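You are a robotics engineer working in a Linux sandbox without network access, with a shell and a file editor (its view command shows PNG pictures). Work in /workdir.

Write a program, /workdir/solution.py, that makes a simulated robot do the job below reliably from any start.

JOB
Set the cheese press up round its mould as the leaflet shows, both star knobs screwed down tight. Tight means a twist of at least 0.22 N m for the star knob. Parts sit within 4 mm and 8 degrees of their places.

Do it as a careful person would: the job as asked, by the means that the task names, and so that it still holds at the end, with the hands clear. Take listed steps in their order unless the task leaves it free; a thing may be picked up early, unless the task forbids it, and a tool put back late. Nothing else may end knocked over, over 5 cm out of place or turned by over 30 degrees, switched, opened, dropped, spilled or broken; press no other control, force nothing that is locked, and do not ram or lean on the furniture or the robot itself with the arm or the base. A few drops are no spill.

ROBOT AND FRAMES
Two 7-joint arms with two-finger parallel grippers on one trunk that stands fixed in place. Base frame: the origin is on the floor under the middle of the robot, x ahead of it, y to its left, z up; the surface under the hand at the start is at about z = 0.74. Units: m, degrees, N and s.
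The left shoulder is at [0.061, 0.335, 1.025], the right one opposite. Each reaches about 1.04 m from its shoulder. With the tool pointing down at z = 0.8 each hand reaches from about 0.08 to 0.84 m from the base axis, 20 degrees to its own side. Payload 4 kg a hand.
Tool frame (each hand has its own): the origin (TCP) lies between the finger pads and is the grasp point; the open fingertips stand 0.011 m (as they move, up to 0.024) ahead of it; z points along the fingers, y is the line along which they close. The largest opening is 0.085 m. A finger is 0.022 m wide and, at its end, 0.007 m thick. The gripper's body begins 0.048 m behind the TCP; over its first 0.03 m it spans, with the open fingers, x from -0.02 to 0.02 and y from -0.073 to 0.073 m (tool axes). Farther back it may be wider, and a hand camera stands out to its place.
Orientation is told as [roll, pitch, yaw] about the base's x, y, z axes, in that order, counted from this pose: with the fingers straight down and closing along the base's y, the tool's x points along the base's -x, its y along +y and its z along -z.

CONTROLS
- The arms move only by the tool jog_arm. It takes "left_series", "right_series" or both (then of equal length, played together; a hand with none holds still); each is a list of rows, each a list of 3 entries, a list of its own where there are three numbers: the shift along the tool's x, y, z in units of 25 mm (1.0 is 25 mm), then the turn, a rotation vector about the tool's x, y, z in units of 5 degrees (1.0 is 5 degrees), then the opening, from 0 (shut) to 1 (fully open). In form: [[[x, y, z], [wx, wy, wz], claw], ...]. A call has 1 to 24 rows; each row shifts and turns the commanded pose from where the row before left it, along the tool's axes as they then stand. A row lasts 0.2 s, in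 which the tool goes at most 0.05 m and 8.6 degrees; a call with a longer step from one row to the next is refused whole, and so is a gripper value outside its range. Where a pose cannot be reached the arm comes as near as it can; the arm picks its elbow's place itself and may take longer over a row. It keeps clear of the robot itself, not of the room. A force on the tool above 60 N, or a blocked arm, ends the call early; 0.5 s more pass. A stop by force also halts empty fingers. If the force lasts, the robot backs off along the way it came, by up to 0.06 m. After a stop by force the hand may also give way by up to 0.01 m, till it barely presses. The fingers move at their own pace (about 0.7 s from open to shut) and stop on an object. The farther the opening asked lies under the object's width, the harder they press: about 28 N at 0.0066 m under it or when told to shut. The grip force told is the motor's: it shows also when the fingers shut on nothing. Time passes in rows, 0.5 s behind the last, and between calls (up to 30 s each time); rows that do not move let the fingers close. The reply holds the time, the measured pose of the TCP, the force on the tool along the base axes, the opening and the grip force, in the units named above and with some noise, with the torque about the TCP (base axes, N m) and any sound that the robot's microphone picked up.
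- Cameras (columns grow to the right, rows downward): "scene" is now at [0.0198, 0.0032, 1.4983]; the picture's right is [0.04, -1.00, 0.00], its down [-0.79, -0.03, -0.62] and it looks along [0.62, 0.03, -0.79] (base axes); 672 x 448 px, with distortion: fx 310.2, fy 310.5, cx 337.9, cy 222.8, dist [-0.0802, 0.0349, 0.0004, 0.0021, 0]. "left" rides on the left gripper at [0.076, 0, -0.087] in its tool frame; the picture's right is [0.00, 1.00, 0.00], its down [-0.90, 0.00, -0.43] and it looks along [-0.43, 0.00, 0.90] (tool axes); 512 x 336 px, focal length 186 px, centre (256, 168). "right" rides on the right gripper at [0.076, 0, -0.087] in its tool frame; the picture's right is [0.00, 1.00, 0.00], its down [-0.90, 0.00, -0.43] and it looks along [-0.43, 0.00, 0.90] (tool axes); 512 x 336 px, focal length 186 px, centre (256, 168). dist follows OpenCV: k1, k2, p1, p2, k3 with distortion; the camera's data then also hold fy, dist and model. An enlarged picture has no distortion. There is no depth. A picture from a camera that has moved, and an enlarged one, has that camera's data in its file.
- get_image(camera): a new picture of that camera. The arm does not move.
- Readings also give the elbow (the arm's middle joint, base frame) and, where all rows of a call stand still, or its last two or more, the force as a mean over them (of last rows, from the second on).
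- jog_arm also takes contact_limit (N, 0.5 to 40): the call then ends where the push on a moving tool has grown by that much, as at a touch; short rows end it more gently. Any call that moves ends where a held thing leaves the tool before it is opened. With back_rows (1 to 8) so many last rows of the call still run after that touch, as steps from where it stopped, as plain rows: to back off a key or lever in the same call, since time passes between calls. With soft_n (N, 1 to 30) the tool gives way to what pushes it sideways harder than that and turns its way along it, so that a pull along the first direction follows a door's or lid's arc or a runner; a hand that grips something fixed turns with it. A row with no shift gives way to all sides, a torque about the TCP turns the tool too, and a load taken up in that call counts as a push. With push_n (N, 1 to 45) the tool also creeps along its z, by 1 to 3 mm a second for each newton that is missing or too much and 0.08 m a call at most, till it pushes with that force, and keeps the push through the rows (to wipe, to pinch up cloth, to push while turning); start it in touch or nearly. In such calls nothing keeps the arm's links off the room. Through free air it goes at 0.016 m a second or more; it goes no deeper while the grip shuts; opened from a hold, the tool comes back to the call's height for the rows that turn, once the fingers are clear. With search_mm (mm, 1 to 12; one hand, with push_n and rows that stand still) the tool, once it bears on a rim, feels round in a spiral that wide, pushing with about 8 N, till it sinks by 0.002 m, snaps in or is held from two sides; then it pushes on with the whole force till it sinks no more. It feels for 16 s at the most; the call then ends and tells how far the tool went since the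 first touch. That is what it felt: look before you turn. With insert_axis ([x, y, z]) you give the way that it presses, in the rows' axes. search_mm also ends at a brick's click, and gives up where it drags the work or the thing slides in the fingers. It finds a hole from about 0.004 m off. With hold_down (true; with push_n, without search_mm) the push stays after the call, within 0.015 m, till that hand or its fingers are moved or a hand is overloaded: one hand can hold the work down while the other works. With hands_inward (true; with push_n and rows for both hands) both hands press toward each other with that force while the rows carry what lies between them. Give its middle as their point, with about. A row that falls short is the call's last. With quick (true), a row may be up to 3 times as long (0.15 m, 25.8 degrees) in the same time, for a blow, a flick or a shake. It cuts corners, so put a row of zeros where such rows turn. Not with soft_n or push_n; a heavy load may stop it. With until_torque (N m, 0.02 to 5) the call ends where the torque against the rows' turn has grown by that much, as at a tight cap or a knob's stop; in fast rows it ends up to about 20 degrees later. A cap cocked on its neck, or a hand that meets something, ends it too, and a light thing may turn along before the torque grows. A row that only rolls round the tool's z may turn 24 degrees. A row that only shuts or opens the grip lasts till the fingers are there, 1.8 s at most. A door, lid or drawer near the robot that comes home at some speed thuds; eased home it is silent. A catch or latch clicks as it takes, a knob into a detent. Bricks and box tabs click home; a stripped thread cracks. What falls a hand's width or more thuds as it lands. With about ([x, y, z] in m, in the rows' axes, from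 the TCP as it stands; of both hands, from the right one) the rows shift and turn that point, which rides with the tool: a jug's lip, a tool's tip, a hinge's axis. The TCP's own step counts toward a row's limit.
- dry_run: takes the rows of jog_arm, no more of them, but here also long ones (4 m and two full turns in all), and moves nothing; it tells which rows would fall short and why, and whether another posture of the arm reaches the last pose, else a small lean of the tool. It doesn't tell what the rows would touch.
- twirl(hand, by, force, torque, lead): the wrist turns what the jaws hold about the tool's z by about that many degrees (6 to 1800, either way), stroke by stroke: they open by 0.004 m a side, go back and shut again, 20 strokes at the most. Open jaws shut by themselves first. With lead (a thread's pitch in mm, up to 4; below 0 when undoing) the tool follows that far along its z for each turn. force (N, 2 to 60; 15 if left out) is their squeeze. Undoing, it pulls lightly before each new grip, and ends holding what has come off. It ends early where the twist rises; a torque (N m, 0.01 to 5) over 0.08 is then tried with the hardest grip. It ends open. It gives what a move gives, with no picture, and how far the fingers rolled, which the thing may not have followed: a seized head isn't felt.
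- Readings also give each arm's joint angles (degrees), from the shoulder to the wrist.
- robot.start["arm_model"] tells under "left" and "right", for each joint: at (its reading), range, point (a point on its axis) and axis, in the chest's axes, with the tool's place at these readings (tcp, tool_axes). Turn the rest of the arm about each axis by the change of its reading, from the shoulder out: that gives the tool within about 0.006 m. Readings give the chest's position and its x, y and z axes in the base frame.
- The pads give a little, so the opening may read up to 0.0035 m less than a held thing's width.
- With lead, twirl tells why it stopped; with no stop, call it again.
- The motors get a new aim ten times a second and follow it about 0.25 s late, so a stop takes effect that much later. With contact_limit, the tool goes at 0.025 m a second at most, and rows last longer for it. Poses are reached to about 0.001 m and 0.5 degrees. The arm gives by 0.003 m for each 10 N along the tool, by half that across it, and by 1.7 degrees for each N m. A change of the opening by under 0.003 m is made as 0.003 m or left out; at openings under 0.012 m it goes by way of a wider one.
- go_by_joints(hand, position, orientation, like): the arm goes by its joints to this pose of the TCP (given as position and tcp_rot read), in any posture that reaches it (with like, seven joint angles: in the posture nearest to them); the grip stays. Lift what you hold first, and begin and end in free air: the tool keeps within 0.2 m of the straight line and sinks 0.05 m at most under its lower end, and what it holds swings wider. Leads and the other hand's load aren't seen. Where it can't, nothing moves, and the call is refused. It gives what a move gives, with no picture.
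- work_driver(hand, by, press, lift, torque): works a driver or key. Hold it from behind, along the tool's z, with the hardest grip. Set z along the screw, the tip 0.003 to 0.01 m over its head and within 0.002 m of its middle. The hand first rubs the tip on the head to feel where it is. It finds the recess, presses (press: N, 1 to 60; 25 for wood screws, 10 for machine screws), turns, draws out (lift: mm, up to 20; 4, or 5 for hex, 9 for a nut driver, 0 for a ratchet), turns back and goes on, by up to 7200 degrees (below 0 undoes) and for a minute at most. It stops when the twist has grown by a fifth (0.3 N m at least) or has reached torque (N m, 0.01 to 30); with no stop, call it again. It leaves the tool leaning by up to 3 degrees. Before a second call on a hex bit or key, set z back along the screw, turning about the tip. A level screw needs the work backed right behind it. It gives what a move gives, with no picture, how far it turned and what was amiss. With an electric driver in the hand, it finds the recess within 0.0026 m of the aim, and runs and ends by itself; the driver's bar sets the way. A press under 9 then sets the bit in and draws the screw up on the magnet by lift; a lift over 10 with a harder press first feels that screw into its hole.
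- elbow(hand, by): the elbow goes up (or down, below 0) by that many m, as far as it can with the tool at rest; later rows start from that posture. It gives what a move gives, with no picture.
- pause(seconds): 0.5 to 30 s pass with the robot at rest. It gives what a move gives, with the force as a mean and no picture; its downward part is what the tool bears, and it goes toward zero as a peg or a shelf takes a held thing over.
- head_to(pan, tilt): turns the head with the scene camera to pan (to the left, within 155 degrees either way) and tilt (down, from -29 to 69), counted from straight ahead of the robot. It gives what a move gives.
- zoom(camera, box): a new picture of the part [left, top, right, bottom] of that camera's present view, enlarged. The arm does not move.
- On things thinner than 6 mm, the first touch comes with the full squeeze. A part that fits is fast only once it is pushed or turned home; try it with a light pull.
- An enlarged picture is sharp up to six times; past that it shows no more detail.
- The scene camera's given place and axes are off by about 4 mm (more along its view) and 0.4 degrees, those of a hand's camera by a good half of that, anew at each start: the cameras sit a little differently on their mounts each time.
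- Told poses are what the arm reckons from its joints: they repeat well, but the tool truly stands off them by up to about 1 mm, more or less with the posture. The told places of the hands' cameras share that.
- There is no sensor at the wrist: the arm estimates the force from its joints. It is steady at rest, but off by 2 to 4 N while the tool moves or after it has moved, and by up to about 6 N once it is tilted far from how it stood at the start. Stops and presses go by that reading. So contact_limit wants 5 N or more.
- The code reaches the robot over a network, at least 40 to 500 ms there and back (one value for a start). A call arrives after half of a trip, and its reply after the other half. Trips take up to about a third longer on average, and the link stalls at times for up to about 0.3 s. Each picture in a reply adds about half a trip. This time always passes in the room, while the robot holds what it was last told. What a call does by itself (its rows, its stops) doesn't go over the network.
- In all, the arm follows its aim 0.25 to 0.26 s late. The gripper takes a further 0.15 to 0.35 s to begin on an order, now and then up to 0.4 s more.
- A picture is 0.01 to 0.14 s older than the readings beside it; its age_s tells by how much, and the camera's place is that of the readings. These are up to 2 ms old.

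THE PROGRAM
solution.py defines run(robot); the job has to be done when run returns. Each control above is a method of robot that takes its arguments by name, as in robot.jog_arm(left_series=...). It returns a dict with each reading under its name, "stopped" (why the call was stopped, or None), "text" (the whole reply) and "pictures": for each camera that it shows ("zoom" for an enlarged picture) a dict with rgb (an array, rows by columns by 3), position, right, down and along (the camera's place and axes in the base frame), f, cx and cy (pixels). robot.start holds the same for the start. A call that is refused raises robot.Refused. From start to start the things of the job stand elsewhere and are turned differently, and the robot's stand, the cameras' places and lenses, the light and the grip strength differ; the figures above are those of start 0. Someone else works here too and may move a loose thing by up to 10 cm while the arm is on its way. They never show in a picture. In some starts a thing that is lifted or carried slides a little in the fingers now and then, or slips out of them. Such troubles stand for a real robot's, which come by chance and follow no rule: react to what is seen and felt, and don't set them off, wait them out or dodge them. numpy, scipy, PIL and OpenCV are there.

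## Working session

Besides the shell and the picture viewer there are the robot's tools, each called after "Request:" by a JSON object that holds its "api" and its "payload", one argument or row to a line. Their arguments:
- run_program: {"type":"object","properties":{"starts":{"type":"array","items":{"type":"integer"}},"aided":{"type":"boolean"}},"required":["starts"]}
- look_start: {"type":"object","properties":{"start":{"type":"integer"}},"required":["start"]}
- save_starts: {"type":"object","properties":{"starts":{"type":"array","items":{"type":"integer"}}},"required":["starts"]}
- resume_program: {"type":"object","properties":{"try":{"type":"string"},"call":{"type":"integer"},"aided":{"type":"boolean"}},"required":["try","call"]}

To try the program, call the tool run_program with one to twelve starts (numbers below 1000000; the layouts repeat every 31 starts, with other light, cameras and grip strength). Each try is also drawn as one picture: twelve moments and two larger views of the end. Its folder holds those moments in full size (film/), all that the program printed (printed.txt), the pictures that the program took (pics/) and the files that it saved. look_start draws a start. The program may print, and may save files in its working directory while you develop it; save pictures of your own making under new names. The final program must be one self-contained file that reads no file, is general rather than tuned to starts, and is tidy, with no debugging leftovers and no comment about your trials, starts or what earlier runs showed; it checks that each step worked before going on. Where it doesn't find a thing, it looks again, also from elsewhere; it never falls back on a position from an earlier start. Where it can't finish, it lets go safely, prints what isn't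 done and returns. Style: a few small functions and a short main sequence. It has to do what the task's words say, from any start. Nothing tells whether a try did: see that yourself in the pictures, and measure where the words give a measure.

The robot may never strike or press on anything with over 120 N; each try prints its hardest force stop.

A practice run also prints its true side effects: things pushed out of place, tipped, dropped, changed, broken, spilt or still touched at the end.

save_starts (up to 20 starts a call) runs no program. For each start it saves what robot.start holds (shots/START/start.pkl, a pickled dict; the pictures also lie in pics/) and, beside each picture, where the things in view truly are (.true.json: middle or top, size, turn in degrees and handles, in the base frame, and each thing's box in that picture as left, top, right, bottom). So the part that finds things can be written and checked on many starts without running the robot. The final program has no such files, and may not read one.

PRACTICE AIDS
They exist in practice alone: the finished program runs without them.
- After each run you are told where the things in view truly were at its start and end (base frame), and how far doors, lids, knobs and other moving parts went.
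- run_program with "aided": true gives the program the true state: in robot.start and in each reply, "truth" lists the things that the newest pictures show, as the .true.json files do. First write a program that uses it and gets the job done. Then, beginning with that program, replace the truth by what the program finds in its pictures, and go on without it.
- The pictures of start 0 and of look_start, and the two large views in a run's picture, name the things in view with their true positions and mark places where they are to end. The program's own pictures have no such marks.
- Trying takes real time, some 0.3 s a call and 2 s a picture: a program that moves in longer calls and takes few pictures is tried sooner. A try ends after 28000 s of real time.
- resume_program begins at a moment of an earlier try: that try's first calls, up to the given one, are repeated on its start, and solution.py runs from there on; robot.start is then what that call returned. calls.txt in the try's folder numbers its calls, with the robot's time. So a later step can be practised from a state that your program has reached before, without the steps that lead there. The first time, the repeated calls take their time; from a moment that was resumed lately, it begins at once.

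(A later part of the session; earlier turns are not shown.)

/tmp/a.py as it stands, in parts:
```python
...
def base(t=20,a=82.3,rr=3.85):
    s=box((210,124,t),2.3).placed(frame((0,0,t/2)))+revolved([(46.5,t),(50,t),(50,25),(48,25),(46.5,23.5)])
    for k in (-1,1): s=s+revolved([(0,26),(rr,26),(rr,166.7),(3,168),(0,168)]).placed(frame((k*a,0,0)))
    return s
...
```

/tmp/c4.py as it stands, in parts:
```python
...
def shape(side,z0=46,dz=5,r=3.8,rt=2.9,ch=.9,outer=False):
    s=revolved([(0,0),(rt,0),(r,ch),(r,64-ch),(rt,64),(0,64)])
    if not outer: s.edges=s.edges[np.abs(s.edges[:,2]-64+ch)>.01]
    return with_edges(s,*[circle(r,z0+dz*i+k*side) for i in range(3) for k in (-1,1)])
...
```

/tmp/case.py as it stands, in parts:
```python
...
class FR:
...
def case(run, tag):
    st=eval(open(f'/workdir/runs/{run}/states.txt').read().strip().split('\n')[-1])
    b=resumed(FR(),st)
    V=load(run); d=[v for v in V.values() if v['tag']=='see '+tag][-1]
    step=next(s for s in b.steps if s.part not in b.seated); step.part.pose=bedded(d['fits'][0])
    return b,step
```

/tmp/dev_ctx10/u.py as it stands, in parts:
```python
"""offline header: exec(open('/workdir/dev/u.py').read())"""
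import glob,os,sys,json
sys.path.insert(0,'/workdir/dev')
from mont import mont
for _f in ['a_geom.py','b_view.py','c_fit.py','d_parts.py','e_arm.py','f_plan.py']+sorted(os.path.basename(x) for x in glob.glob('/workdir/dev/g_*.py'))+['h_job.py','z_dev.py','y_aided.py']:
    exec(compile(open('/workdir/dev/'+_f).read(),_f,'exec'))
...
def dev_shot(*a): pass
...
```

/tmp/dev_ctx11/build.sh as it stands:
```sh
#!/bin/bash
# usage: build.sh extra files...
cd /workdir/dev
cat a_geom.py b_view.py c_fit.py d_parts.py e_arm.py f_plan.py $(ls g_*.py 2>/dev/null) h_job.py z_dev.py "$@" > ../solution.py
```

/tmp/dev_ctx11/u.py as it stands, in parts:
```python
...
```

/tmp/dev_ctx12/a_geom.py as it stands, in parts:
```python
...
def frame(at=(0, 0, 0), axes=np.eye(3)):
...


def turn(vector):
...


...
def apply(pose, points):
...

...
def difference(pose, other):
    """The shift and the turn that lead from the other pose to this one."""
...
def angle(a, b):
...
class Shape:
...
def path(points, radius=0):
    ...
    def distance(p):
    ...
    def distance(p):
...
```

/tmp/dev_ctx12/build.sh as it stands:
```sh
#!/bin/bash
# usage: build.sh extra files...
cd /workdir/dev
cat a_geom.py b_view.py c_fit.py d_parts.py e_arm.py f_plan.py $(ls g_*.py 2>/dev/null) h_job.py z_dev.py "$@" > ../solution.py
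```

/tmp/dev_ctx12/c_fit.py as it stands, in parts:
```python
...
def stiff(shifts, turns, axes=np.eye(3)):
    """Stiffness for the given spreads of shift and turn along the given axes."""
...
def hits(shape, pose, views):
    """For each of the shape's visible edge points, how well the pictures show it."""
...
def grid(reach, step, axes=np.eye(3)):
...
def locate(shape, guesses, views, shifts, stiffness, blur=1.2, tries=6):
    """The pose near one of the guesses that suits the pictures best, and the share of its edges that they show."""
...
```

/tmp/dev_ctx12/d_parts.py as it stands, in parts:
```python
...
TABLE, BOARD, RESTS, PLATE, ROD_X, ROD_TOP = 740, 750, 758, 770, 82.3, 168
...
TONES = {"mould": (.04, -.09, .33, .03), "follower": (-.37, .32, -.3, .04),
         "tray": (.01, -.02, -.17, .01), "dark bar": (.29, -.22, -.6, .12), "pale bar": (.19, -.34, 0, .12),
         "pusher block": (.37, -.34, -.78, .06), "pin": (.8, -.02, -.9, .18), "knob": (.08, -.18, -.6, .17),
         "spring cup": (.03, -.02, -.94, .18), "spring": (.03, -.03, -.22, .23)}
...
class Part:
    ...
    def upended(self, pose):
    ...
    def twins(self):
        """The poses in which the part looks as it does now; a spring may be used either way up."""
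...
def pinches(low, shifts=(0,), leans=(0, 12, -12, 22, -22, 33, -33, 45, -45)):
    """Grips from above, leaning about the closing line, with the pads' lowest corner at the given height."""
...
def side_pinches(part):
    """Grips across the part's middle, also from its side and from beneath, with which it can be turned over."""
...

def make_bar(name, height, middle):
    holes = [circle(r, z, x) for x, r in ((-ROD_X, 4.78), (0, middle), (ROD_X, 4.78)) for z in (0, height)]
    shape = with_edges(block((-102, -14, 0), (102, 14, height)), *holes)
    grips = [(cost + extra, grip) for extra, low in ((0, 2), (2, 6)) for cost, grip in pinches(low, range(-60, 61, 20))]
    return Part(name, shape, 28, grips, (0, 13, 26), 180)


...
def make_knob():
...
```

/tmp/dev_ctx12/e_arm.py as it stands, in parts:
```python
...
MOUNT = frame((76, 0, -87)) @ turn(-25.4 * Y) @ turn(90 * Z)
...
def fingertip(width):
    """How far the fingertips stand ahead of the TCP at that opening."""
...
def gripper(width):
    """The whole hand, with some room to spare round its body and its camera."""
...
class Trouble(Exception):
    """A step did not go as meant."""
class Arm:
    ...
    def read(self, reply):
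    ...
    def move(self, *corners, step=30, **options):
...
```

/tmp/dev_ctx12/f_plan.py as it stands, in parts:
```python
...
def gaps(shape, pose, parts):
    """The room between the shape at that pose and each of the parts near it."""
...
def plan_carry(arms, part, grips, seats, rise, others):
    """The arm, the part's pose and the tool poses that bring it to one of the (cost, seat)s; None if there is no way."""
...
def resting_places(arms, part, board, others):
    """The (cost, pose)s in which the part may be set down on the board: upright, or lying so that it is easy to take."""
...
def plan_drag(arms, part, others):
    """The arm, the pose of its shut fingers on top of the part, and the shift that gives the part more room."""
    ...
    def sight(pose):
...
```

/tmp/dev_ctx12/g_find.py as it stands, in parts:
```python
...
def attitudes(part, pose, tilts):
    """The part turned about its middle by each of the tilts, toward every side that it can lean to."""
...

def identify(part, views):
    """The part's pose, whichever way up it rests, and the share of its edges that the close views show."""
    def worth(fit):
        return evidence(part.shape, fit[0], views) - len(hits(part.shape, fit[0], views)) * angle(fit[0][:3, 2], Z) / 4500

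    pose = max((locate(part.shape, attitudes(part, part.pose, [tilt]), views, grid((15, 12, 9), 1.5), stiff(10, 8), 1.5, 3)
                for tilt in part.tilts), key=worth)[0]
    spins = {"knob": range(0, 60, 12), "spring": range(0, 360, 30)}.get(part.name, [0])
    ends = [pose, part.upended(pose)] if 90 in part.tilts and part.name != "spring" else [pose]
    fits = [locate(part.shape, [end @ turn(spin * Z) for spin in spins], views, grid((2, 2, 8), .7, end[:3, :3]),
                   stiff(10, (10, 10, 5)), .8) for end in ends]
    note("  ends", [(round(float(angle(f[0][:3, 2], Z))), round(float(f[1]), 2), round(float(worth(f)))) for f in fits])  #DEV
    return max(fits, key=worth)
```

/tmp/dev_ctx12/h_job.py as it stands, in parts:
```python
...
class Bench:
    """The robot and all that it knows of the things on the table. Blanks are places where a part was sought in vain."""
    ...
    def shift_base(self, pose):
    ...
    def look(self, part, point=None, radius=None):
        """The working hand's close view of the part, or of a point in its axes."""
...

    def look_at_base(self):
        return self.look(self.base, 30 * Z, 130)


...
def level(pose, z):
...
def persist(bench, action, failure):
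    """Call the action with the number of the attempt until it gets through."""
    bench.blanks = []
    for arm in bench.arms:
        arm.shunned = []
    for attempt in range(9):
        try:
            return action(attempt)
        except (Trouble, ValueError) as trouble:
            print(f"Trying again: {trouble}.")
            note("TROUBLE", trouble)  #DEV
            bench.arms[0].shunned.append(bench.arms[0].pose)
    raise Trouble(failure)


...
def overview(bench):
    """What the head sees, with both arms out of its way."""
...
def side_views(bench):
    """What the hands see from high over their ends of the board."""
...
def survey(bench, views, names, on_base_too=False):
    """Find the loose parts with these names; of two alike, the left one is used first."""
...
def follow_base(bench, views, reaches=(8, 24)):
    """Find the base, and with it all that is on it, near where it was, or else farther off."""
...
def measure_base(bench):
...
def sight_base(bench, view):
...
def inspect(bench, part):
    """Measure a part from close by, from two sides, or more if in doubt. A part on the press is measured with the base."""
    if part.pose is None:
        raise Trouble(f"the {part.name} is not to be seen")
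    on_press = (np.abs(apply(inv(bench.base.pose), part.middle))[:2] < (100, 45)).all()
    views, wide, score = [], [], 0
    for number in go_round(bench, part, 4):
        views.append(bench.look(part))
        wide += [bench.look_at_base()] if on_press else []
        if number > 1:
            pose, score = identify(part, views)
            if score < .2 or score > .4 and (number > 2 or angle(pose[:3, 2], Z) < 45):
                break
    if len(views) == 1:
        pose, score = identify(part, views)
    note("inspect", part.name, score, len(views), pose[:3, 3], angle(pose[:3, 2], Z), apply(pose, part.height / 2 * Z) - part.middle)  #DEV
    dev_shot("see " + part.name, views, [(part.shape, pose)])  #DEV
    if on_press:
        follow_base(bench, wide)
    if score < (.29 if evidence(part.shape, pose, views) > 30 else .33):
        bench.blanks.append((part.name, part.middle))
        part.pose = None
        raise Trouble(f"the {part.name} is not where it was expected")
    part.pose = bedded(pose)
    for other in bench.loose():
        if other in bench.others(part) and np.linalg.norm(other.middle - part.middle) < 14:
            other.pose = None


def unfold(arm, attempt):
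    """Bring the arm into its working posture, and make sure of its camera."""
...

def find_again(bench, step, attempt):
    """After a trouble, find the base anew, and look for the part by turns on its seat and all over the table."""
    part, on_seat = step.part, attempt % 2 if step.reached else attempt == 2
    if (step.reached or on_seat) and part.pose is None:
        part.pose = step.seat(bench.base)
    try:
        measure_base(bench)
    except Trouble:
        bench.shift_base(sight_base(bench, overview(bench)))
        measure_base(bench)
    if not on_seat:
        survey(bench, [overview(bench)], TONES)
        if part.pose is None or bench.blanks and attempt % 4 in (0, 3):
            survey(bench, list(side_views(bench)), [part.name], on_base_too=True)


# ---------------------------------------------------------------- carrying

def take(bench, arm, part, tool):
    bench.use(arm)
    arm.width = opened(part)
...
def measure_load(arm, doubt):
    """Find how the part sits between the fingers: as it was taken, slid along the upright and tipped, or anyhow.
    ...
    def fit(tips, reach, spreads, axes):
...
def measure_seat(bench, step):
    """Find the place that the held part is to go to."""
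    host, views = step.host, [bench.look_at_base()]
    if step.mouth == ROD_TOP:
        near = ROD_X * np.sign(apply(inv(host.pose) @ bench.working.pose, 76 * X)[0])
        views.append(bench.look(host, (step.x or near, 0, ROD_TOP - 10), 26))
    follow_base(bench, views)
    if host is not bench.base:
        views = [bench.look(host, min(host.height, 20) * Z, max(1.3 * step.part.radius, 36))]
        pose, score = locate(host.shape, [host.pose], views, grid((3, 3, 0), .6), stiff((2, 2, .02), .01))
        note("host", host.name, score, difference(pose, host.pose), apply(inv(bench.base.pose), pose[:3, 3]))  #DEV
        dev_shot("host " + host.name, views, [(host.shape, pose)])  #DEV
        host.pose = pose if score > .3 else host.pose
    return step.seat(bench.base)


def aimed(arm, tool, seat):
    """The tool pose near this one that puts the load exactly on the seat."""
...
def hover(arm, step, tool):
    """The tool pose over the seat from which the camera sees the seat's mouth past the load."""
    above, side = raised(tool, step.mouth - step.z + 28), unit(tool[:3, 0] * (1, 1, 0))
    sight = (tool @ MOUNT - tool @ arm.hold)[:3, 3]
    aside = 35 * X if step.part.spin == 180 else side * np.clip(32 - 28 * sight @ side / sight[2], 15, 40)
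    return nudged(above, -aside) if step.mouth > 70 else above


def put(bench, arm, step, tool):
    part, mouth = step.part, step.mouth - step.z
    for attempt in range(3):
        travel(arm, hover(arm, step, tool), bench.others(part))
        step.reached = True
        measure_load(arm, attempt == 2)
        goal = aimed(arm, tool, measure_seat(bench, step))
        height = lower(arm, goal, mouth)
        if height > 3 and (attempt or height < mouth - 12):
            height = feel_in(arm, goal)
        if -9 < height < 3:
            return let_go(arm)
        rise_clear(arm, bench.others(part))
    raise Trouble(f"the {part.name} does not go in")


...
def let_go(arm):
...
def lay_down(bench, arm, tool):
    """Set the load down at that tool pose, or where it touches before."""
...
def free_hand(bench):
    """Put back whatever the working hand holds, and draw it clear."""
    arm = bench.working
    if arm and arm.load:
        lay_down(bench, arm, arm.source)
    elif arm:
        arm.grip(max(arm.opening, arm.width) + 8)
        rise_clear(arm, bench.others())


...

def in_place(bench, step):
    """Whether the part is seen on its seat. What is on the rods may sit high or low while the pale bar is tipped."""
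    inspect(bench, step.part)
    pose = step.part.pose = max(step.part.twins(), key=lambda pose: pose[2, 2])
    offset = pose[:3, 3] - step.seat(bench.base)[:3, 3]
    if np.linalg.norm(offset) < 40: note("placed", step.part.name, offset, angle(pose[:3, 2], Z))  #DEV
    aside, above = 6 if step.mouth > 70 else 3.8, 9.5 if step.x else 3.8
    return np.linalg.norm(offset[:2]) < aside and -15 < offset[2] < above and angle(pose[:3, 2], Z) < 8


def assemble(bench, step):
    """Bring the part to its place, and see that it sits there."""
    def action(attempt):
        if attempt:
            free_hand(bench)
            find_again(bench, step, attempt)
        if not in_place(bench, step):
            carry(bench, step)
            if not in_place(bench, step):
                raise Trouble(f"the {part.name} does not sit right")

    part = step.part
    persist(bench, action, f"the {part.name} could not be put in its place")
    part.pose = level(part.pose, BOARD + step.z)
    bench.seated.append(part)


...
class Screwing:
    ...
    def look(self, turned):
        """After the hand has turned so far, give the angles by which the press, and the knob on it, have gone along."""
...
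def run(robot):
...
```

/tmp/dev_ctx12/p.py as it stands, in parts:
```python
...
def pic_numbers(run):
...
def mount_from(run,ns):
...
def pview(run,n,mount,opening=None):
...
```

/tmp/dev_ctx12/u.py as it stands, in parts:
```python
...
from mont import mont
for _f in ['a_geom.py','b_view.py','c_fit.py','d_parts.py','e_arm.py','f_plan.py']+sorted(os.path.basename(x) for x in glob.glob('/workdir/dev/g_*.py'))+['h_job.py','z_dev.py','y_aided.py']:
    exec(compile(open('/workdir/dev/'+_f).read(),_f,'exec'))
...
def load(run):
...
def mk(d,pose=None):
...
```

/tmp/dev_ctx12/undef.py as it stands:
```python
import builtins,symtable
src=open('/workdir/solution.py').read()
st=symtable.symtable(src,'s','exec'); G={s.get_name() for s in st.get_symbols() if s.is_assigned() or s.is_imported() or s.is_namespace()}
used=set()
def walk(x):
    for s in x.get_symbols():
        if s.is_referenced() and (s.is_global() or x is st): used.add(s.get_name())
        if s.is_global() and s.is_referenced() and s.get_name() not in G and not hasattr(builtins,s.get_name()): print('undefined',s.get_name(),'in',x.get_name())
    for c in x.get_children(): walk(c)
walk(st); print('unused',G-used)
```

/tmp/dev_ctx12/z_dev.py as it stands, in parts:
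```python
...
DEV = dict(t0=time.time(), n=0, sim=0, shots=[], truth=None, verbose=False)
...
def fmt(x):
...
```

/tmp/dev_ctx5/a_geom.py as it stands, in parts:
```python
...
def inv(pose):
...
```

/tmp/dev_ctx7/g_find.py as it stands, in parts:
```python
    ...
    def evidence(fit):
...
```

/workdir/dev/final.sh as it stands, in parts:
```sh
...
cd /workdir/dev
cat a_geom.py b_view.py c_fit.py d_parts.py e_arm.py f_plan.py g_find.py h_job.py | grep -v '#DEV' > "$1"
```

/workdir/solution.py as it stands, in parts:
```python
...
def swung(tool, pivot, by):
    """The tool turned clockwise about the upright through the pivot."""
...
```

```bash
cd /workdir/dev; python3 - <<'E'
s=open('g_find.py').read()
old=s[s.index('def identify(part, views):'):]
new='''def variants(part, pose):
    """The poses that a coarse fit does not tell from this one: the part upended, or a spring a little askew."""
    if part.name == "spring":
        return [pose @ frame(15 * Z) @ turn(9 * way) @ frame(-15 * Z) for way in (0 * X, X, -X, Y, -Y)]
    return [pose, part.upended(pose)] if 90 in part.tilts else [pose]


def identify(part, views):
    """The part's pose, however it rests or leans, and the share of its edges that the close views show."""
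    def worth(fit):
        return evidence(part.shape, fit[0], views) - len(hits(part.shape, fit[0], views)) * angle(fit[0][:3, 2], Z) / 4500

    tilts = part.tilts + (48, 68) * (90 in part.tilts)
    pose = max((locate(part.shape, attitudes(part, part.pose, [tilt]), views, grid((15, 12, 9), 1.5), stiff(10, 8), 1.5, 3)
                for tilt in tilts), key=worth)[0]
    spins, aside = {"knob": (range(0, 60, 12), 2), "spring": (range(0, 360, 30), 4)}.get(part.name, ([0], 2))
    fits = [locate(part.shape, [variant @ turn(spin * Z) for spin in spins], views, grid((aside, aside, 8), .7, variant[:3, :3]),
                   stiff(10, (10, 10, 5)), .8) for variant in variants(part, pose)]
    note("  ends", [(round(float(angle(f[0][:3, 2], Z))), round(float(f[1]), 2), round(float(worth(f)))) for f in fits])  #DEV
    return max(fits, key=worth)
'''
open('g_find.py','w').write(s.replace(old,new))
E
cat > /tmp/id2.py <<'E'
exec(open('/workdir/dev/u.py').read())
def note(*a): pass
from multiprocessing import Pool
MAKE={'spring':make_spring,'spring cup':make_cup,'knob':make_knob,'pin':make_pin,'mould':make_mould,'pusher block':make_pusher}
def groups_of(run):
    V=load(run); ns=sorted(V); i=0; groups=[]
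    while i<len(ns):
        d=V[ns[i]]; g=[d]
        while i+1<len(ns) and V[ns[i+1]]['tag']==d['tag'] and np.allclose(V[ns[i+1]]['fits'][0],d['fits'][0]): i+=1; g.append(V[ns[i]])
        groups.append(g); i+=1
    return groups
def one(run):
    out=[]; rng=np.random.default_rng(1)
    for g in groups_of(run):
        name=g[0]['tag'][4:]
        if not g[0]['tag'].startswith('see ') or name not in sys.argv[2:] or g[0]['fits'][0][2,3]>800: continue
        k=MAKE[name](); old=g[0]['fits'][0]; vs=[mk(d) for d in g]
        k.pose=old; m0=k.middle
        k.pose=frame(m0-k.height/2*Z+rng.normal(0,(2,2,1)))@turn(rng.uniform(0,360)*Z); t=time.time()
        p,s=identify(k,vs); k.pose=p
        tl=lambda q:min(angle(q[:3,2],Z),angle(q[:3,2],-Z)) if name=='spring' else angle(q[:3,2],Z)
        out.append(fmt((run[:12],name,len(g),'old',hits(k.shape,old,vs).mean(),round(evidence(k.shape,old,vs)),round(tl(old)),round(m0[2],1),'new',s,round(evidence(k.shape,p,vs)),round(tl(p)),(k.middle-m0).round(1),time.time()-t)))
    return out
if __name__=='__main__':
    runs=[os.path.basename(d) for d in sorted(glob.glob('/workdir/runs/'+sys.argv[1]))]
    with Pool(2) as P:
        for o in P.imap(one,runs): print('\n'.join(o),flush=True)
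E
OMP_NUM_THREADS=1 timeout 560 python3 /tmp/id2.py '03[67]_*' spring
```

```text
(036_start12 spring 2 old 0.52 84 0 765.90 new 0.50 77 1 [-0.1 -0.  -0.1] 9.17)
(036_start12 spring 2 old 0.48 73 0 765.10 new 0.52 83 1 [-0.  -0.2 -0.2] 9.05)
(036_start13 spring 2 old 0.52 82 0 755.90 new 0.53 86 1 [-0.2 -0.  -0.1] 9.42)
(036_start13 spring 2 old 0.47 71 1 766.60 new 0.49 73 1 [-0.   0.  -0.2] 9.25)
(036_start14 spring 2 old 0.55 91 0 764.80 new 0.53 88 0 [ 0.  -0.   0.4] 8.70)
(036_start14 spring 2 old 0.49 73 1 765.00 new 0.54 88 0 [-0.1  0.4  1.6] 9.20)
(036_start15 spring 2 old 0.49 76 2 765.40 new 0.49 77 2 [ 0.2 -0.1  0.2] 9.14)
(036_start15 spring 2 old 0.52 84 1 764.80 new 0.49 75 1 [-0.  -0.2 -0. ] 8.89)
(036_start16 spring 2 old 0.50 76 1 765.90 new 0.51 79 1 [ 0.1 -0.   0.4] 8.81)
(036_start16 spring 3 old 0.43 93 90 751.00 new 0.42 88 89 [-0.   1.4  0.2] 13.53)
(036_start17 spring 2 old 0.49 74 2 766.00 new 0.48 73 2 [ 0.1 -0.2  0.3] 8.80)
(036_start17 spring 2 old 0.05 -46 30 757.70 new 0.05 -47 30 [-0.3 -0.4 -1.2] 9.44)
(036_start17 spring 2 old 0.50 77 0 764.70 new 0.43 56 1 [-0.2  0.2  0.7] 8.59)
(036_start18 spring 4 old 0.37 81 90 752.20 new 0.36 76 82 [-0.2 -0.2 -0.6] 16.52)
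(036_start18 spring 2 old 0.58 102 1 766.10 new 0.57 97 1 [-0.   0.   0.4] 9.31)
(036_start18 spring 2 old 0.49 75 2 766.10 new 0.50 76 2 [-0.  -0.  -0.3] 9.09)
(036_start19 spring 4 old 0.34 63 88 751.10 new 0.37 87 88 [2.2 0.3 0.3] 17.76)
(036_start19 spring 4 old 0.40 103 90 762.20 new 0.42 111 88 [0.1 0.  0.2] 18.46)
(036_start19 spring 2 old 0.49 75 1 765.30 new 0.48 71 1 [ 0.2 -0.2 -0.7] 9.19)
(036_start20 spring 2 old 0.50 76 1 764.40 new 0.49 74 1 [ 0.3 -0.2 -0.6] 9.04)
(036_start20 spring 2 old 0.48 72 0 764.50 new 0.47 69 0 [ 0.   0.  -0.2] 9.39)
(036_start21 spring 2 old 0.50 76 1 766.00 new 0.50 80 1 [ 0.1 -0.   0. ] 9.49)
(036_start21 spring 2 old 0.49 76 1 766.00 new 0.48 74 2 [-0.3 -0.4 -1.2] 8.98)
(036_start22 spring 2 old 0.47 68 2 763.90 new 0.49 75 0 [ 0.2 -0.2  0.7] 9.15)
(036_start22 spring 2 old 0.56 94 0 766.40 new 0.50 76 1 [-0.2 -0.1 -1.7] 9.14)
(036_start23 spring 2 old 0.47 68 1 766.00 new 0.48 74 2 [ 0.8 -0.3  0.9] 9.08)
(036_start23 spring 2 old 0.54 89 1 765.70 new 0.51 81 2 [-0.2  0.3 -0.5] 10.56)
(036_start23 spring 2 old 0.48 73 1 763.60 new 0.49 76 0 [0.  0.3 0.7] 9.19)
(037_start186 spring 2 old 0.49 74 2 765.80 new 0.47 67 4 [-0.1  0.2 -0.1] 8.86)
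(037_start186 spring 2 old 0.51 80 1 765.00 new 0.47 69 2 [-0.4  0.3  0.1] 8.93)
(037_start187 spring 2 old 0.57 99 1 766.10 new 0.57 98 1 [ 0.2 -0.1  0. ] 9.35)
(037_start187 spring 2 old 0.52 84 0 765.10 new 0.48 74 1 [ 0.  -0.1 -0.6] 9.06)
(037_start188 spring 2 old 0.58 100 1 765.10 new 0.56 97 0 [-0.1  0.1 -0.4] 8.66)
(037_start188 spring 2 old 0.50 79 1 764.70 new 0.46 68 2 [ 0.2 -0.4  1.2] 9.05)
(037_start189 spring 2 old 0.49 78 3 765.60 new 0.52 83 1 [ 0.5 -0.1 -0.7] 9.22)
(037_start189 spring 4 old 0.39 95 90 751.50 new 0.38 89 90 [ 0.3 -3.6  0.2] 17.99)
(037_start190 spring 2 old 0.51 80 0 765.50 new 0.47 70 2 [ 0.1 -0.1  1.1] 9.38)
(037_start190 spring 2 old 0.51 79 1 765.70 new 0.50 79 3 [-0.8 -0.2 -0.4] 9.35)
(037_start191 spring 2 old 0.46 63 2 766.10 new 0.47 66 2 [-0.1 -0.  -0.1] 9.62)
(037_start191 spring 2 old 0.50 80 1 765.40 new 0.50 80 1 [ 0. -0. -0.] 8.96)
(037_start192 spring 2 old 0.50 78 1 764.80 new 0.51 82 0 [ 0.1  0.1 -0.2] 9.23)
(037_start192 spring 2 old 0.51 80 1 766.20 new 0.51 82 1 [-0.3  0.2 -0.9] 9.16)
(037_start193 spring 2 old 0.45 62 1 764.00 new 0.47 68 1 [ 0.1 -0.1  0.7] 8.99)
(037_start193 spring 2 old 0.51 81 0 765.50 new 0.50 78 1 [-0.1 -0.4 -1.6] 9.05)
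(037_start194 spring 2 old 0.50 77 0 765.20 new 0.50 75 1 [0.  0.1 0.2] 8.82)
(037_start194 spring 2 old 0.46 65 1 764.20 new 0.47 65 1 [0.  0.2 0.6] 9.22)
(037_start195 spring 2 old 0.47 70 1 764.00 new 0.52 83 1 [ 0.4 -0.8  1.8] 9.42)
(037_start195 spring 2 old 0.06 -53 3 776.80 new 0.17 -16 21 [-10.2  10.  -11.8] 10.41)
(037_start195 spring 2 old 0.50 76 1 765.60 new 0.45 62 1 [-0.1 -0.2 -2.1] 9.00)
(037_start196 spring 2 old 0.52 82 1 765.00 new 0.56 91 1 [ 0.4 -0.1  0.4] 8.64)
(037_start196 spring 2 old 0.53 85 1 766.60 new 0.56 93 1 [ 0.1 -0.2  0.7] 9.57)
(037_start197 spring 2 old 0.02 -58 23 756.00 new 0.03 -60 23 [13.7 -7.3  1.5] 8.81)
(037_start197 spring 2 old 0.54 89 2 765.30 new 0.51 82 2 [-0.   0.3 -0.3] 8.82)
(037_start197 spring 2 old 0.45 65 3 765.80 new 0.49 74 1 [ 0.5  0.1 -0.7] 9.12)
```

```bash
cd /workdir/dev; OMP_NUM_THREADS=1 timeout 200 python3 /tmp/k30b.py | sed 's/->.*//'; (OMP_NUM_THREADS=1 python3 /tmp/id2.py '03[67]_*' 'spring cup' knob pin mould 'pusher block' > /tmp/id2.out 2>&1 &)
```

```text
(341, 344) (0.35 76 93 [631.0, -270.4, 759.1] 34 21.00) 
(341, 344) (0.39 88 82 [630.4, -270.9, 761.8] 51 20.30) 
(341, 344) (0.41 85 83 [630.4, -270.5, 761.2] 52 19.70) 
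(341, 344, 349) (0.40 89 81 [630.2, -273.7, 761.1] 79 31.00) 
(341, 344, 349) (0.39 88 82 [630.2, -271.8, 761.5] 73 30.10) 
(341, 344, 349) (0.39 90 83 [630.1, -273.9, 761.2] 72 14.30) 
(515, 518) (0.35 76 86 [631.1, -271.9, 762.9] 34 18.80) 
(515, 518) (0.42 90 83 [630.4, -273.9, 762.4] 60 19.20) 
(515, 518) (0.42 90 83 [630.7, -271.3, 762.3] 59 19.60) 
(515, 518, 522) (0.38 89 81 [630.1, -273.8, 760.9] 69 28.90) 
(515, 518, 522) (0.39 91 82 [630.1, -273.6, 760.6] 73 28.50) 
(515, 518, 522) (0.38 90 83 [630.4, -271.4, 761.2] 67 14.60) 
```

```bash
cd /workdir/runs; grep -h TROUBLE 03[1267]_*/log.txt | sed -E 's/^\[[^]]*\] +//' | grep -v "drop" | sort | uniq -c | sort -rn; cd /workdir/dev; python3 - <<'E'
s=open('h_job.py').read()
def rep(old,new):
    global s
    assert s.count(old)==1,(s.count(old),old)
    s=s.replace(old,new)
rep('for attempt in range(9):','for attempt in range(12):')
rep('''    def look_at_base(self):
''','''    def on_press(self, part):
        return part.pose is not None and (np.abs(apply(inv(self.base.pose), part.middle))[:2] < (100, 45)).all()

    def look_at_base(self):
''')
rep('''    """Measure a part from close by, from two sides, or more if in doubt. A part on the press is measured with the base."""''',
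    '''    """Measure a part from close by, from two sides or more, and give the views. On the press, the base is measured too."""''')
rep('''    on_press = (np.abs(apply(inv(bench.base.pose), part.middle))[:2] < (100, 45)).all()
    views, wide, score = [], [], 0
''','''    views, wide, score = [], [], 0
''')
rep("wide += [bench.look_at_base()] if on_press else []","wide += [bench.look_at_base()] if bench.on_press(part) else []")
rep('''    if on_press:
        follow_base(bench, wide)
    if score < (.29 if evidence(part.shape, pose, views) > 30 else .33):''','''    if wide:
        follow_base(bench, wide)
    if score < .29 or evidence(part.shape, pose, views) < 22:''')
rep('''            other.pose = None

''','''            other.pose = None
    return views

''')
old=s[s.index('def find_again('):s.index('# ---------------------------------------------------------------- carrying')]
rep(old,'''def find_again(bench, step, attempt):
    """After a trouble, find the base anew, and look for the part: on its seat if it may be there, else all over the table."""
    part = step.part
    if (step.reached or attempt % 3 == 2) and not bench.on_press(part):
        part.pose = step.seat(bench.base)
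    try:
        measure_base(bench)
    except Trouble:
        bench.shift_base(sight_base(bench, overview(bench)))
        measure_base(bench)
    if bench.on_press(part):
        with suppress(Trouble):
            return inspect(bench, part)
    step.reached = False
    survey(bench, [overview(bench)], TONES)
    if part.pose is None or bench.blanks and attempt % 3 == 0:
        survey(bench, list(side_views(bench)), [part.name], on_base_too=True)


''')
rep('''    if step.mouth == ROD_TOP:
        near = ROD_X * np.sign(apply(inv(host.pose) @ bench.working.pose, 76 * X)[0])
        views.append(bench.look(host, (step.x or near, 0, ROD_TOP - 10), 26))
''','''    if step.mouth == ROD_TOP:
        views += [bench.look(host, (x, 0, ROD_TOP - 10), 26) for x in ([step.x] if step.x else [ROD_X, -ROD_X])]
''')
rep('''    aside = 35 * X if step.part.spin == 180 else side * np.clip(32 - 28 * sight @ side / sight[2], 15, 40)
''','''    if step.part.spin == 180:
        aside = X * np.clip(22 * (sight[2] + 28) / max(sight[2] - step.part.height, 1), 35, 70)
    else:
        aside = side * np.clip(32 - 28 * sight @ side / sight[2], 15, 40)
''')
rep('''def put(bench, arm, step, tool):
''','''def back_out(arm, step):
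    """Draw the load out over the mouth. A bar that has tipped would bind on its rod, so it is set level on the way."""
    if step.part.spin == 180:
        with suppress(Trouble):
            measure_load(arm, True)
    if not arm.move(aimed(arm, arm.pose, level(arm.pose @ arm.hold, BOARD + step.mouth + 8)), step=3, contact_limit=15):
        let_go(arm)
        raise Trouble(f"the {step.part.name} is caught")


def put(bench, arm, step, tool):
''')
rep('''        if -9 < height < 3:
            return let_go(arm)
''','''        if -14 < height < 3:
            return let_go(arm)
        back_out(arm, step)
''')
rep('''    """Put back whatever the working hand holds, and draw it clear."""
    arm = bench.working
    if arm and arm.load:
        lay_down(bench, arm, arm.source)
    elif arm:
''','''    """Put back whatever the working hand holds, or let it go if the hand cannot bring it, and draw the hand clear."""
    arm = bench.working
    if arm and arm.load:
        with suppress(Trouble):
            lay_down(bench, arm, arm.source)
    if arm and arm.load:
        let_go(arm)
    elif arm:
''')
old=s[s.index('def in_place('):s.index('def assemble(')]
rep(old,'''def thread_on(spring, seat, views):
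    """A spring is hard to make out round a rod; give it the pose at its seat that suits the views, if one does."""
    guesses = [seat @ turn(tip * Y) @ turn(spin * Z) for tip, spin in product((0, -5, 5), range(0, 360, 30))]
    pose, score = locate(spring.shape, guesses, views, grid((1.6, 1.6, 8), .8), stiff((.3, .3, 3), (.5, .5, 10)), .8)
    note("thread_on", score, difference(pose, seat)[:3])  #DEV
    if score > .31:
        spring.pose = pose


def in_place(bench, step):
    """Whether the part is seen on its seat. While the pale bar is tipped, what is on the rods may sit high, low or askew."""
    part, views = step.part, inspect(bench, step.part)
    seat = step.seat(bench.base)
    if part.name == "spring" and bench.on_press(part):
        thread_on(part, seat, views)
    part.pose = max(part.twins(), key=lambda pose: pose[2, 2])
    offset, tilt = part.pose[:3, 3] - seat[:3, 3], angle(part.pose[:3, 2], Z)
    if np.linalg.norm(offset) < 40: note("placed", part.name, offset, tilt)  #DEV
    aside, above = 6 if step.mouth > 70 else 3.8, 9.5 if step.x else 3.8
    return np.linalg.norm(offset[:2]) < aside and -15 < offset[2] < above and tilt < (12 if step.mouth == ROD_TOP else 8)


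''')
open('h_job.py','w').write(s)
s=open('d_parts.py').read()
rep('''    grips = [(cost + extra, grip) for extra, low in ((0, 2), (2, 6)) for cost, grip in pinches(low, range(-60, 61, 20))]
''','''    grips = [(cost + extra, grip) for extra, low in ((0, 2), (2, 6)) for cost, grip in pinches(low, range(-60, 61, 20))]
    grips = [(cost + 4 * (apply(grip, MOUNT[:3, 3])[2] < 45), grip) for cost, grip in grips]
''')
open('d_parts.py','w').write(s)
E
python3 undef.py; python3 - <<'E'
exec(open('/workdir/dev/u.py').read())
for c,g in pinches(2): print(round(c,2), round(g[2,0],2), apply(g,MOUNT[:3,3]).round(), apply(g@frame(-fingertip(28)*Z),MOUNT[:3,3]).round())
E
```

```text
     18 TROUBLE the mould is not where it was expected
     10 TROUBLE the spring is not where it was expected
     10 TROUBLE the follower is not where it was expected
      8 TROUBLE the tray is not where it was expected
      8 TROUBLE the follower is not to be seen
      7 TROUBLE the tray slipped out
      6 TROUBLE the mould slipped out
      6 TROUBLE the follower slipped out
      5 TROUBLE the spring slipped out
      5 TROUBLE the pale bar is not where it was expected
      5 TROUBLE the knob is not where it was
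      5 TROUBLE the base is not where it was
      4 TROUBLE the pin slipped out
      4 TROUBLE the knob slipped out
      3 TROUBLE the tray is no longer there
      3 TROUBLE the spring cup is not where it was expected
      2 TROUBLE the spring does not sit right
      2 TROUBLE the pusher block slipped out
      2 TROUBLE the pin does not sit right
      2 TROUBLE the left arm was stopped on its way
      2 TROUBLE the dark bar slipped out
      2 TROUBLE no way was found to take the pale bar
      1 TROUBLE the spring is no longer there
      1 TROUBLE the spring cup slipped out
      1 TROUBLE the spring cup is no longer there
      1 TROUBLE the right arm was stopped on its way
      1 TROUBLE the pin does not go in
      1 TROUBLE the pale bar slipped out
      1 TROUBLE the pale bar has shifted in the fingers
      1 TROUBLE the mould has shifted in the fingers
      1 TROUBLE the knob is not where it was expected
      1 TROUBLE the knob does not tighten
      1 TROUBLE the fingers missed the spring cup
unused {'run'}
0.0 0.0 [76.  0. 89.] [ 76.   0. 113.]
0.8 -0.21 [90.  0. 74.] [95.  0. 97.]
0.8 0.21 [ 59.   0. 105.] [ 54.   0. 129.]
1.47 -0.37 [98.  0. 58.] [107.   0.  80.]
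1.47 0.37 [ 42.   0. 115.] [ 33.   0. 137.]
2.2 -0.54 [105.   0.  40.] [118.   0.  60.]
2.2 0.54 [ 23.   0. 122.] [ 10.   0. 142.]
3.0 -0.71 [107.   0.  18.] [124.   0.  34.]
3.0 0.71 [ -0.   0. 125.] [-17.   0. 142.]
```

```bash
cd /workdir/dev; python3 - <<'E'
s=open('d_parts.py').read()
old='''    grips = [(cost + extra, grip) for extra, low in ((0, 2), (2, 6)) for cost, grip in pinches(low, range(-60, 61, 20))]
    grips = [(cost + 4 * (apply(grip, MOUNT[:3, 3])[2] < 45), grip) for cost, grip in grips]
'''
new='''    grips = [(cost + extra + 4 * (grip[2, 0] < -.6), grip)
             for extra, low in ((0, 2), (2, 6)) for cost, grip in pinches(low, range(-60, 61, 20))]
'''
assert old in s
s=s.replace(old,new).replace('''def make_bar(name, height, middle):
''','''def make_bar(name, height, middle):
    """Grips that bring the hand's camera down to the bar cost more, since it cannot see past the bar from there."""
''')
open('d_parts.py','w').write(s)
E
cat > x11.py <<'E'


# ---- practice only: a bar is aimed askew twice, and a spring is doubted once
_measure_seat, _in_place, _back_out = measure_seat, in_place, back_out


def measure_seat(bench, step):
    rng = DEV.setdefault("rng", np.random.default_rng(int(abs(bench.robot.start["pictures"]["scene"]["f"]) * 1000)))
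    if "askew" not in DEV:
        DEV["askew"] = {"dark bar": 2, "pale bar": 2 * int(rng.random() < .35)}
        DEV["by"], DEV["rod"] = rng.uniform(1.2, 2.8) * rng.choice([-1, 1]), ROD_X * rng.choice([-1, 1])
    seat = _measure_seat(bench, step)
    if DEV["askew"].get(step.part.name):
        DEV["askew"][step.part.name] -= 1
        note("TROUBLE askew", step.part.name, DEV["by"])
        return swung(seat, apply(seat, DEV["rod"] * X), DEV["by"])
    return seat


def back_out(arm, step):
    _back_out(arm, step)
    note("TROUBLE backed out", arm.force, arm.moment)


def in_place(bench, step):
    good = _in_place(bench, step)
    if good and step.part.name == "spring" and not DEV.get("doubted"):
        DEV["doubted"] = True
        return False
    return good
E
./build.sh y_aided.py x11.py; python3 -c "import ast;ast.parse(open('/workdir/solution.py').read())"; cat /tmp/id2.out | awk '{print}' | head -150 | cut -c1-130 | awk 'NR%1==0' | python3 -c "
import sys,re
for l in sys.stdin:
    m=re.search(r'old (\S+) (\S+) (\S+) \S+ new (\S+) (\S+) (\S+)',l)
    if not m or abs(int(m[3])-int(m[6]))>3 or float(m[4])<float(m[1])-.05: print(l,end='')
"; wc -l /tmp/id2.out; ls /workdir/shots; cat /tmp/case.py
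```

```text
(036_start13 spring cup 2 old 0.01 -59 95 752.70 new 0.03 -61 112 [-8.5 10.7 -9.1] 4.53)
17 /tmp/id2.out
0
1
10
11
2
3
4
5
6
7
8
9
exec(open('/workdir/dev/u.py').read())
class FR:
    class Refused(Exception): pass
    def __init__(s):
        s.start=pickle.load(open('/workdir/shots/0/start.pkl','rb'))
def case(run, tag):
    st=eval(open(f'/workdir/runs/{run}/states.txt').read().strip().split('\n')[-1])
    b=resumed(FR(),st)
    V=load(run); d=[v for v in V.values() if v['tag']=='see '+tag][-1]
    step=next(s for s in b.steps if s.part not in b.seated); step.part.pose=bedded(d['fits'][0])
    return b,step
```

Request:
{"api": "save_starts", "payload": {
  "starts": [273]
}}

```text
shots/273: start.pkl, pics/000_scene.true.json, pics/000_right.true.json, pics/000_left.true.json
```

```bash
cd /workdir/shots/273; python3 -c "
import json
t=json.load(open('pics/000_scene.true.json'))
t=t if isinstance(t,list) else t.get('things',t)
for x in t: print(x['name'],x.get('centre'),x.get('tilt'),x.get('yaw'))
"; cat /tmp/id2.out | cut -c1-130 | tail -30
```

```text
cheese press base [0.635, -0.01, 0.834] 0 -90.0
whey tray [0.67, 0.175, 0.76] 0 -90.0
filled cheese mould [0.673, -0.184, 0.775] 0 106.0
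blue follower disc [0.645, -0.317, 0.766] 0 174.0
pusher block [0.674, 0.308, 0.767] 0 11.0
pale pressure bar [0.532, 0.037, 0.765] 0 91.0
red gauge pin [0.59, -0.2, 0.782] 0 -90.0
spring cup [0.59, 0.385, 0.753] 41 -140.0
steel spring [0.49, 0.236, 0.765] 0 52.0
spring cup [0.431, -0.256, 0.745] 0 72.0
steel spring [0.653, -0.433, 0.751] 90 -180.0
dark top bar [0.449, 0.04, 0.758] 24 -81.0
star knob [0.437, 0.315, 0.755] 51 -65.0
star knob [0.57, -0.348, 0.759] 0 -145.0
grey parts board [0.595, -0.01, 0.752] 0 -90.0
cheese press leaflet [0.863, -0.025, 0.873] 0 -91.0
(036_start12 spring cup 2 old 0.61 236 1 756.30 new 0.62 239 1 [ 0. -0.  0.] 4.53)
(036_start12 spring cup 2 old 0.65 263 1 755.90 new 0.65 261 1 [0. 0. 0.] 4.75)
(036_start12 pin 2 old 0.62 149 0 783.50 new 0.61 138 0 [ 0. -0.  0.] 2.97)
(036_start12 knob 2 old 0.60 175 0 760.40 new 0.60 174 0 [ 0. -0. -0.] 9.87)
(036_start12 knob 2 old 0.62 183 0 760.20 new 0.62 183 0 [-0.  0.  0.] 9.21)
(036_start13 mould 2 old 0.54 199 0 766.20 new 0.54 198 0 [ 0.  0. -0.] 3.38)
(036_start13 mould 2 old 0.49 160 1 801.10 new 0.49 161 1 [-0. -0. -0.] 3.52)
(036_start13 pusher block 2 old 0.54 100 2 767.20 new 0.51 91 1 [-0.  -0.2  0.1] 5.41)
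(036_start13 spring cup 2 old 0.66 254 29 752.10 new 0.66 258 29 [-0. -0. -0.] 4.53)
(036_start13 spring cup 2 old 0.01 -59 95 752.70 new 0.03 -61 112 [-8.5 10.7 -9.1] 4.53)
(036_start13 spring cup 2 old 0.66 273 1 756.10 new 0.67 273 1 [-0.  0.  0.] 4.42)
(036_start13 pin 2 old 0.57 127 0 784.20 new 0.57 129 0 [-0. -0. -0.] 3.27)
(036_start13 knob 2 old 0.63 189 0 760.70 new 0.63 188 0 [-0.  0. -0.] 9.55)
(036_start13 knob 2 old 0.61 179 0 760.90 new 0.60 178 0 [ 0. -0.  0.] 9.57)
(036_start14 mould 2 old 0.47 150 1 776.80 new 0.47 148 1 [-0. -0.  0.] 3.59)
(036_start14 mould 2 old 0.50 168 1 801.90 new 0.48 156 1 [-0.1 -0.2  0.1] 3.61)
(036_start14 pusher block 2 old 0.51 89 2 767.40 new 0.51 91 2 [0. 0. 0.] 5.23)
(036_start14 spring cup 2 old 0.70 296 1 757.10 new 0.70 294 1 [ 0. -0.  0.] 5.33)
(036_start14 spring cup 2 old 0.72 306 1 757.50 new 0.71 306 1 [0. 0. 0.] 5.14)
(036_start14 pin 2 old 0.62 151 0 785.00 new 0.62 150 0 [ 0. -0. -0.] 3.45)
(036_start14 knob 2 old 0.68 199 13 751.50 new 0.67 200 13 [-0.  0. -0.] 10.24)
(036_start14 knob 2 old 0.59 171 0 761.80 new 0.60 172 0 [-0. -0. -0.] 9.60)
(036_start15 mould 2 old 0.51 177 0 775.60 new 0.50 170 0 [ 0. -0. -0.] 3.46)
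(036_start15 mould 2 old 0.54 193 1 800.70 new 0.55 200 1 [-0.   0.2  0.1] 3.66)
(036_start15 pusher block 2 old 0.47 74 1 757.20 new 0.47 76 1 [ 0.  -0.   0.1] 5.53)
(036_start15 spring cup 2 old 0.64 256 1 745.80 new 0.63 254 1 [-0. -0.  0.] 5.03)
(036_start15 spring cup 2 old 0.72 308 0 755.70 new 0.73 312 0 [0. 0. 0.] 5.24)
(036_start15 pin 2 old 0.59 138 0 783.90 new 0.59 136 0 [ 0. -0. -0.] 3.19)
(036_start15 knob 2 old 0.59 170 0 760.20 new 0.60 170 0 [ 0. -0. -0.] 10.32)
(036_start15 knob 2 old 0.57 160 1 760.00 new 0.57 160 1 [-0.  0.  0.] 9.42)
```

```bash
cat > /tmp/k25b.py <<'E'
exec(open('/tmp/case.py').read()); exec(open('/workdir/dev/p.py').read())
R='038_start25'; ns=pic_numbers(R)
m,s=mount_from(R,ns[:2])
k=make_knob(); k.pose=frame((440,313,747))
vs=[pview(R,n,m,46) for n in (387,389,391)]
pose,score=identify(k,vs); print(score,angle(pose[:3,2],Z),pose[:3,2],apply(pose,9.5*Z))
b=Bench(FR())
b.board.pose=frame((595,-10,740))@turn(90*Z); b.leaflet.pose=b.board.pose@frame((-15,-190,0))@turn(20*X); b.base.pose=frame((635,-10,750))@turn(90*Z)
for st in b.steps[:-2]:
    st.part.pose=st.seat(b.base); b.seated.append(st.part)
st=b.steps[-2]; st.part.pose=pose; b.steps[-1].part.pose=frame((570,-348,750))
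print('lowest',b.board.distance(apply(pose,k.shape.edges[:,:3])).min())
t=time.time()
plan=plan_carry(b.arms,st.part,st.part.grips,[(0,st.seat(b.base))],st.mouth-st.z+30,b.others(st.part)); print(time.time()-t)
if not plan:
    others=b.others(st.part); places=resting_places(b.arms,st.part,b.board,others)
    print(plan_carry(b.arms,st.part,side_pinches(st.part),places,45,others))
    print(plan_drag(b.arms,st.part,others))
else:
    print(plan[2][:3,2],gaps(gripper(33),plan[2],b.others(st.part)),gaps(gripper(46),plan[2],b.others(st.part)))
E
OMP_NUM_THREADS=1 python3 /tmp/k25b.py
```

```text
  ends [(50, 0.55, 210), (130, 0.35, 55)]
0.551196459586076 50.03042848284511 [-0.77 -0.    0.64] [438.15 315.3  757.05]
lowest 0.26267004455857607
plan knob 6.77 (left 18.42 45.00 -16.28 120.00)
0.5267534255981445
[ 0.13  0.29 -0.95] [99.    8.51] [99.    8.52]
```

```bash
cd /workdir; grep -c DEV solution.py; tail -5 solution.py
```

```text
74
    good = _in_place(bench, step)
    if good and step.part.name == "spring" and not DEV.get("doubted"):
        DEV["doubted"] = True
        return False
    return good
```

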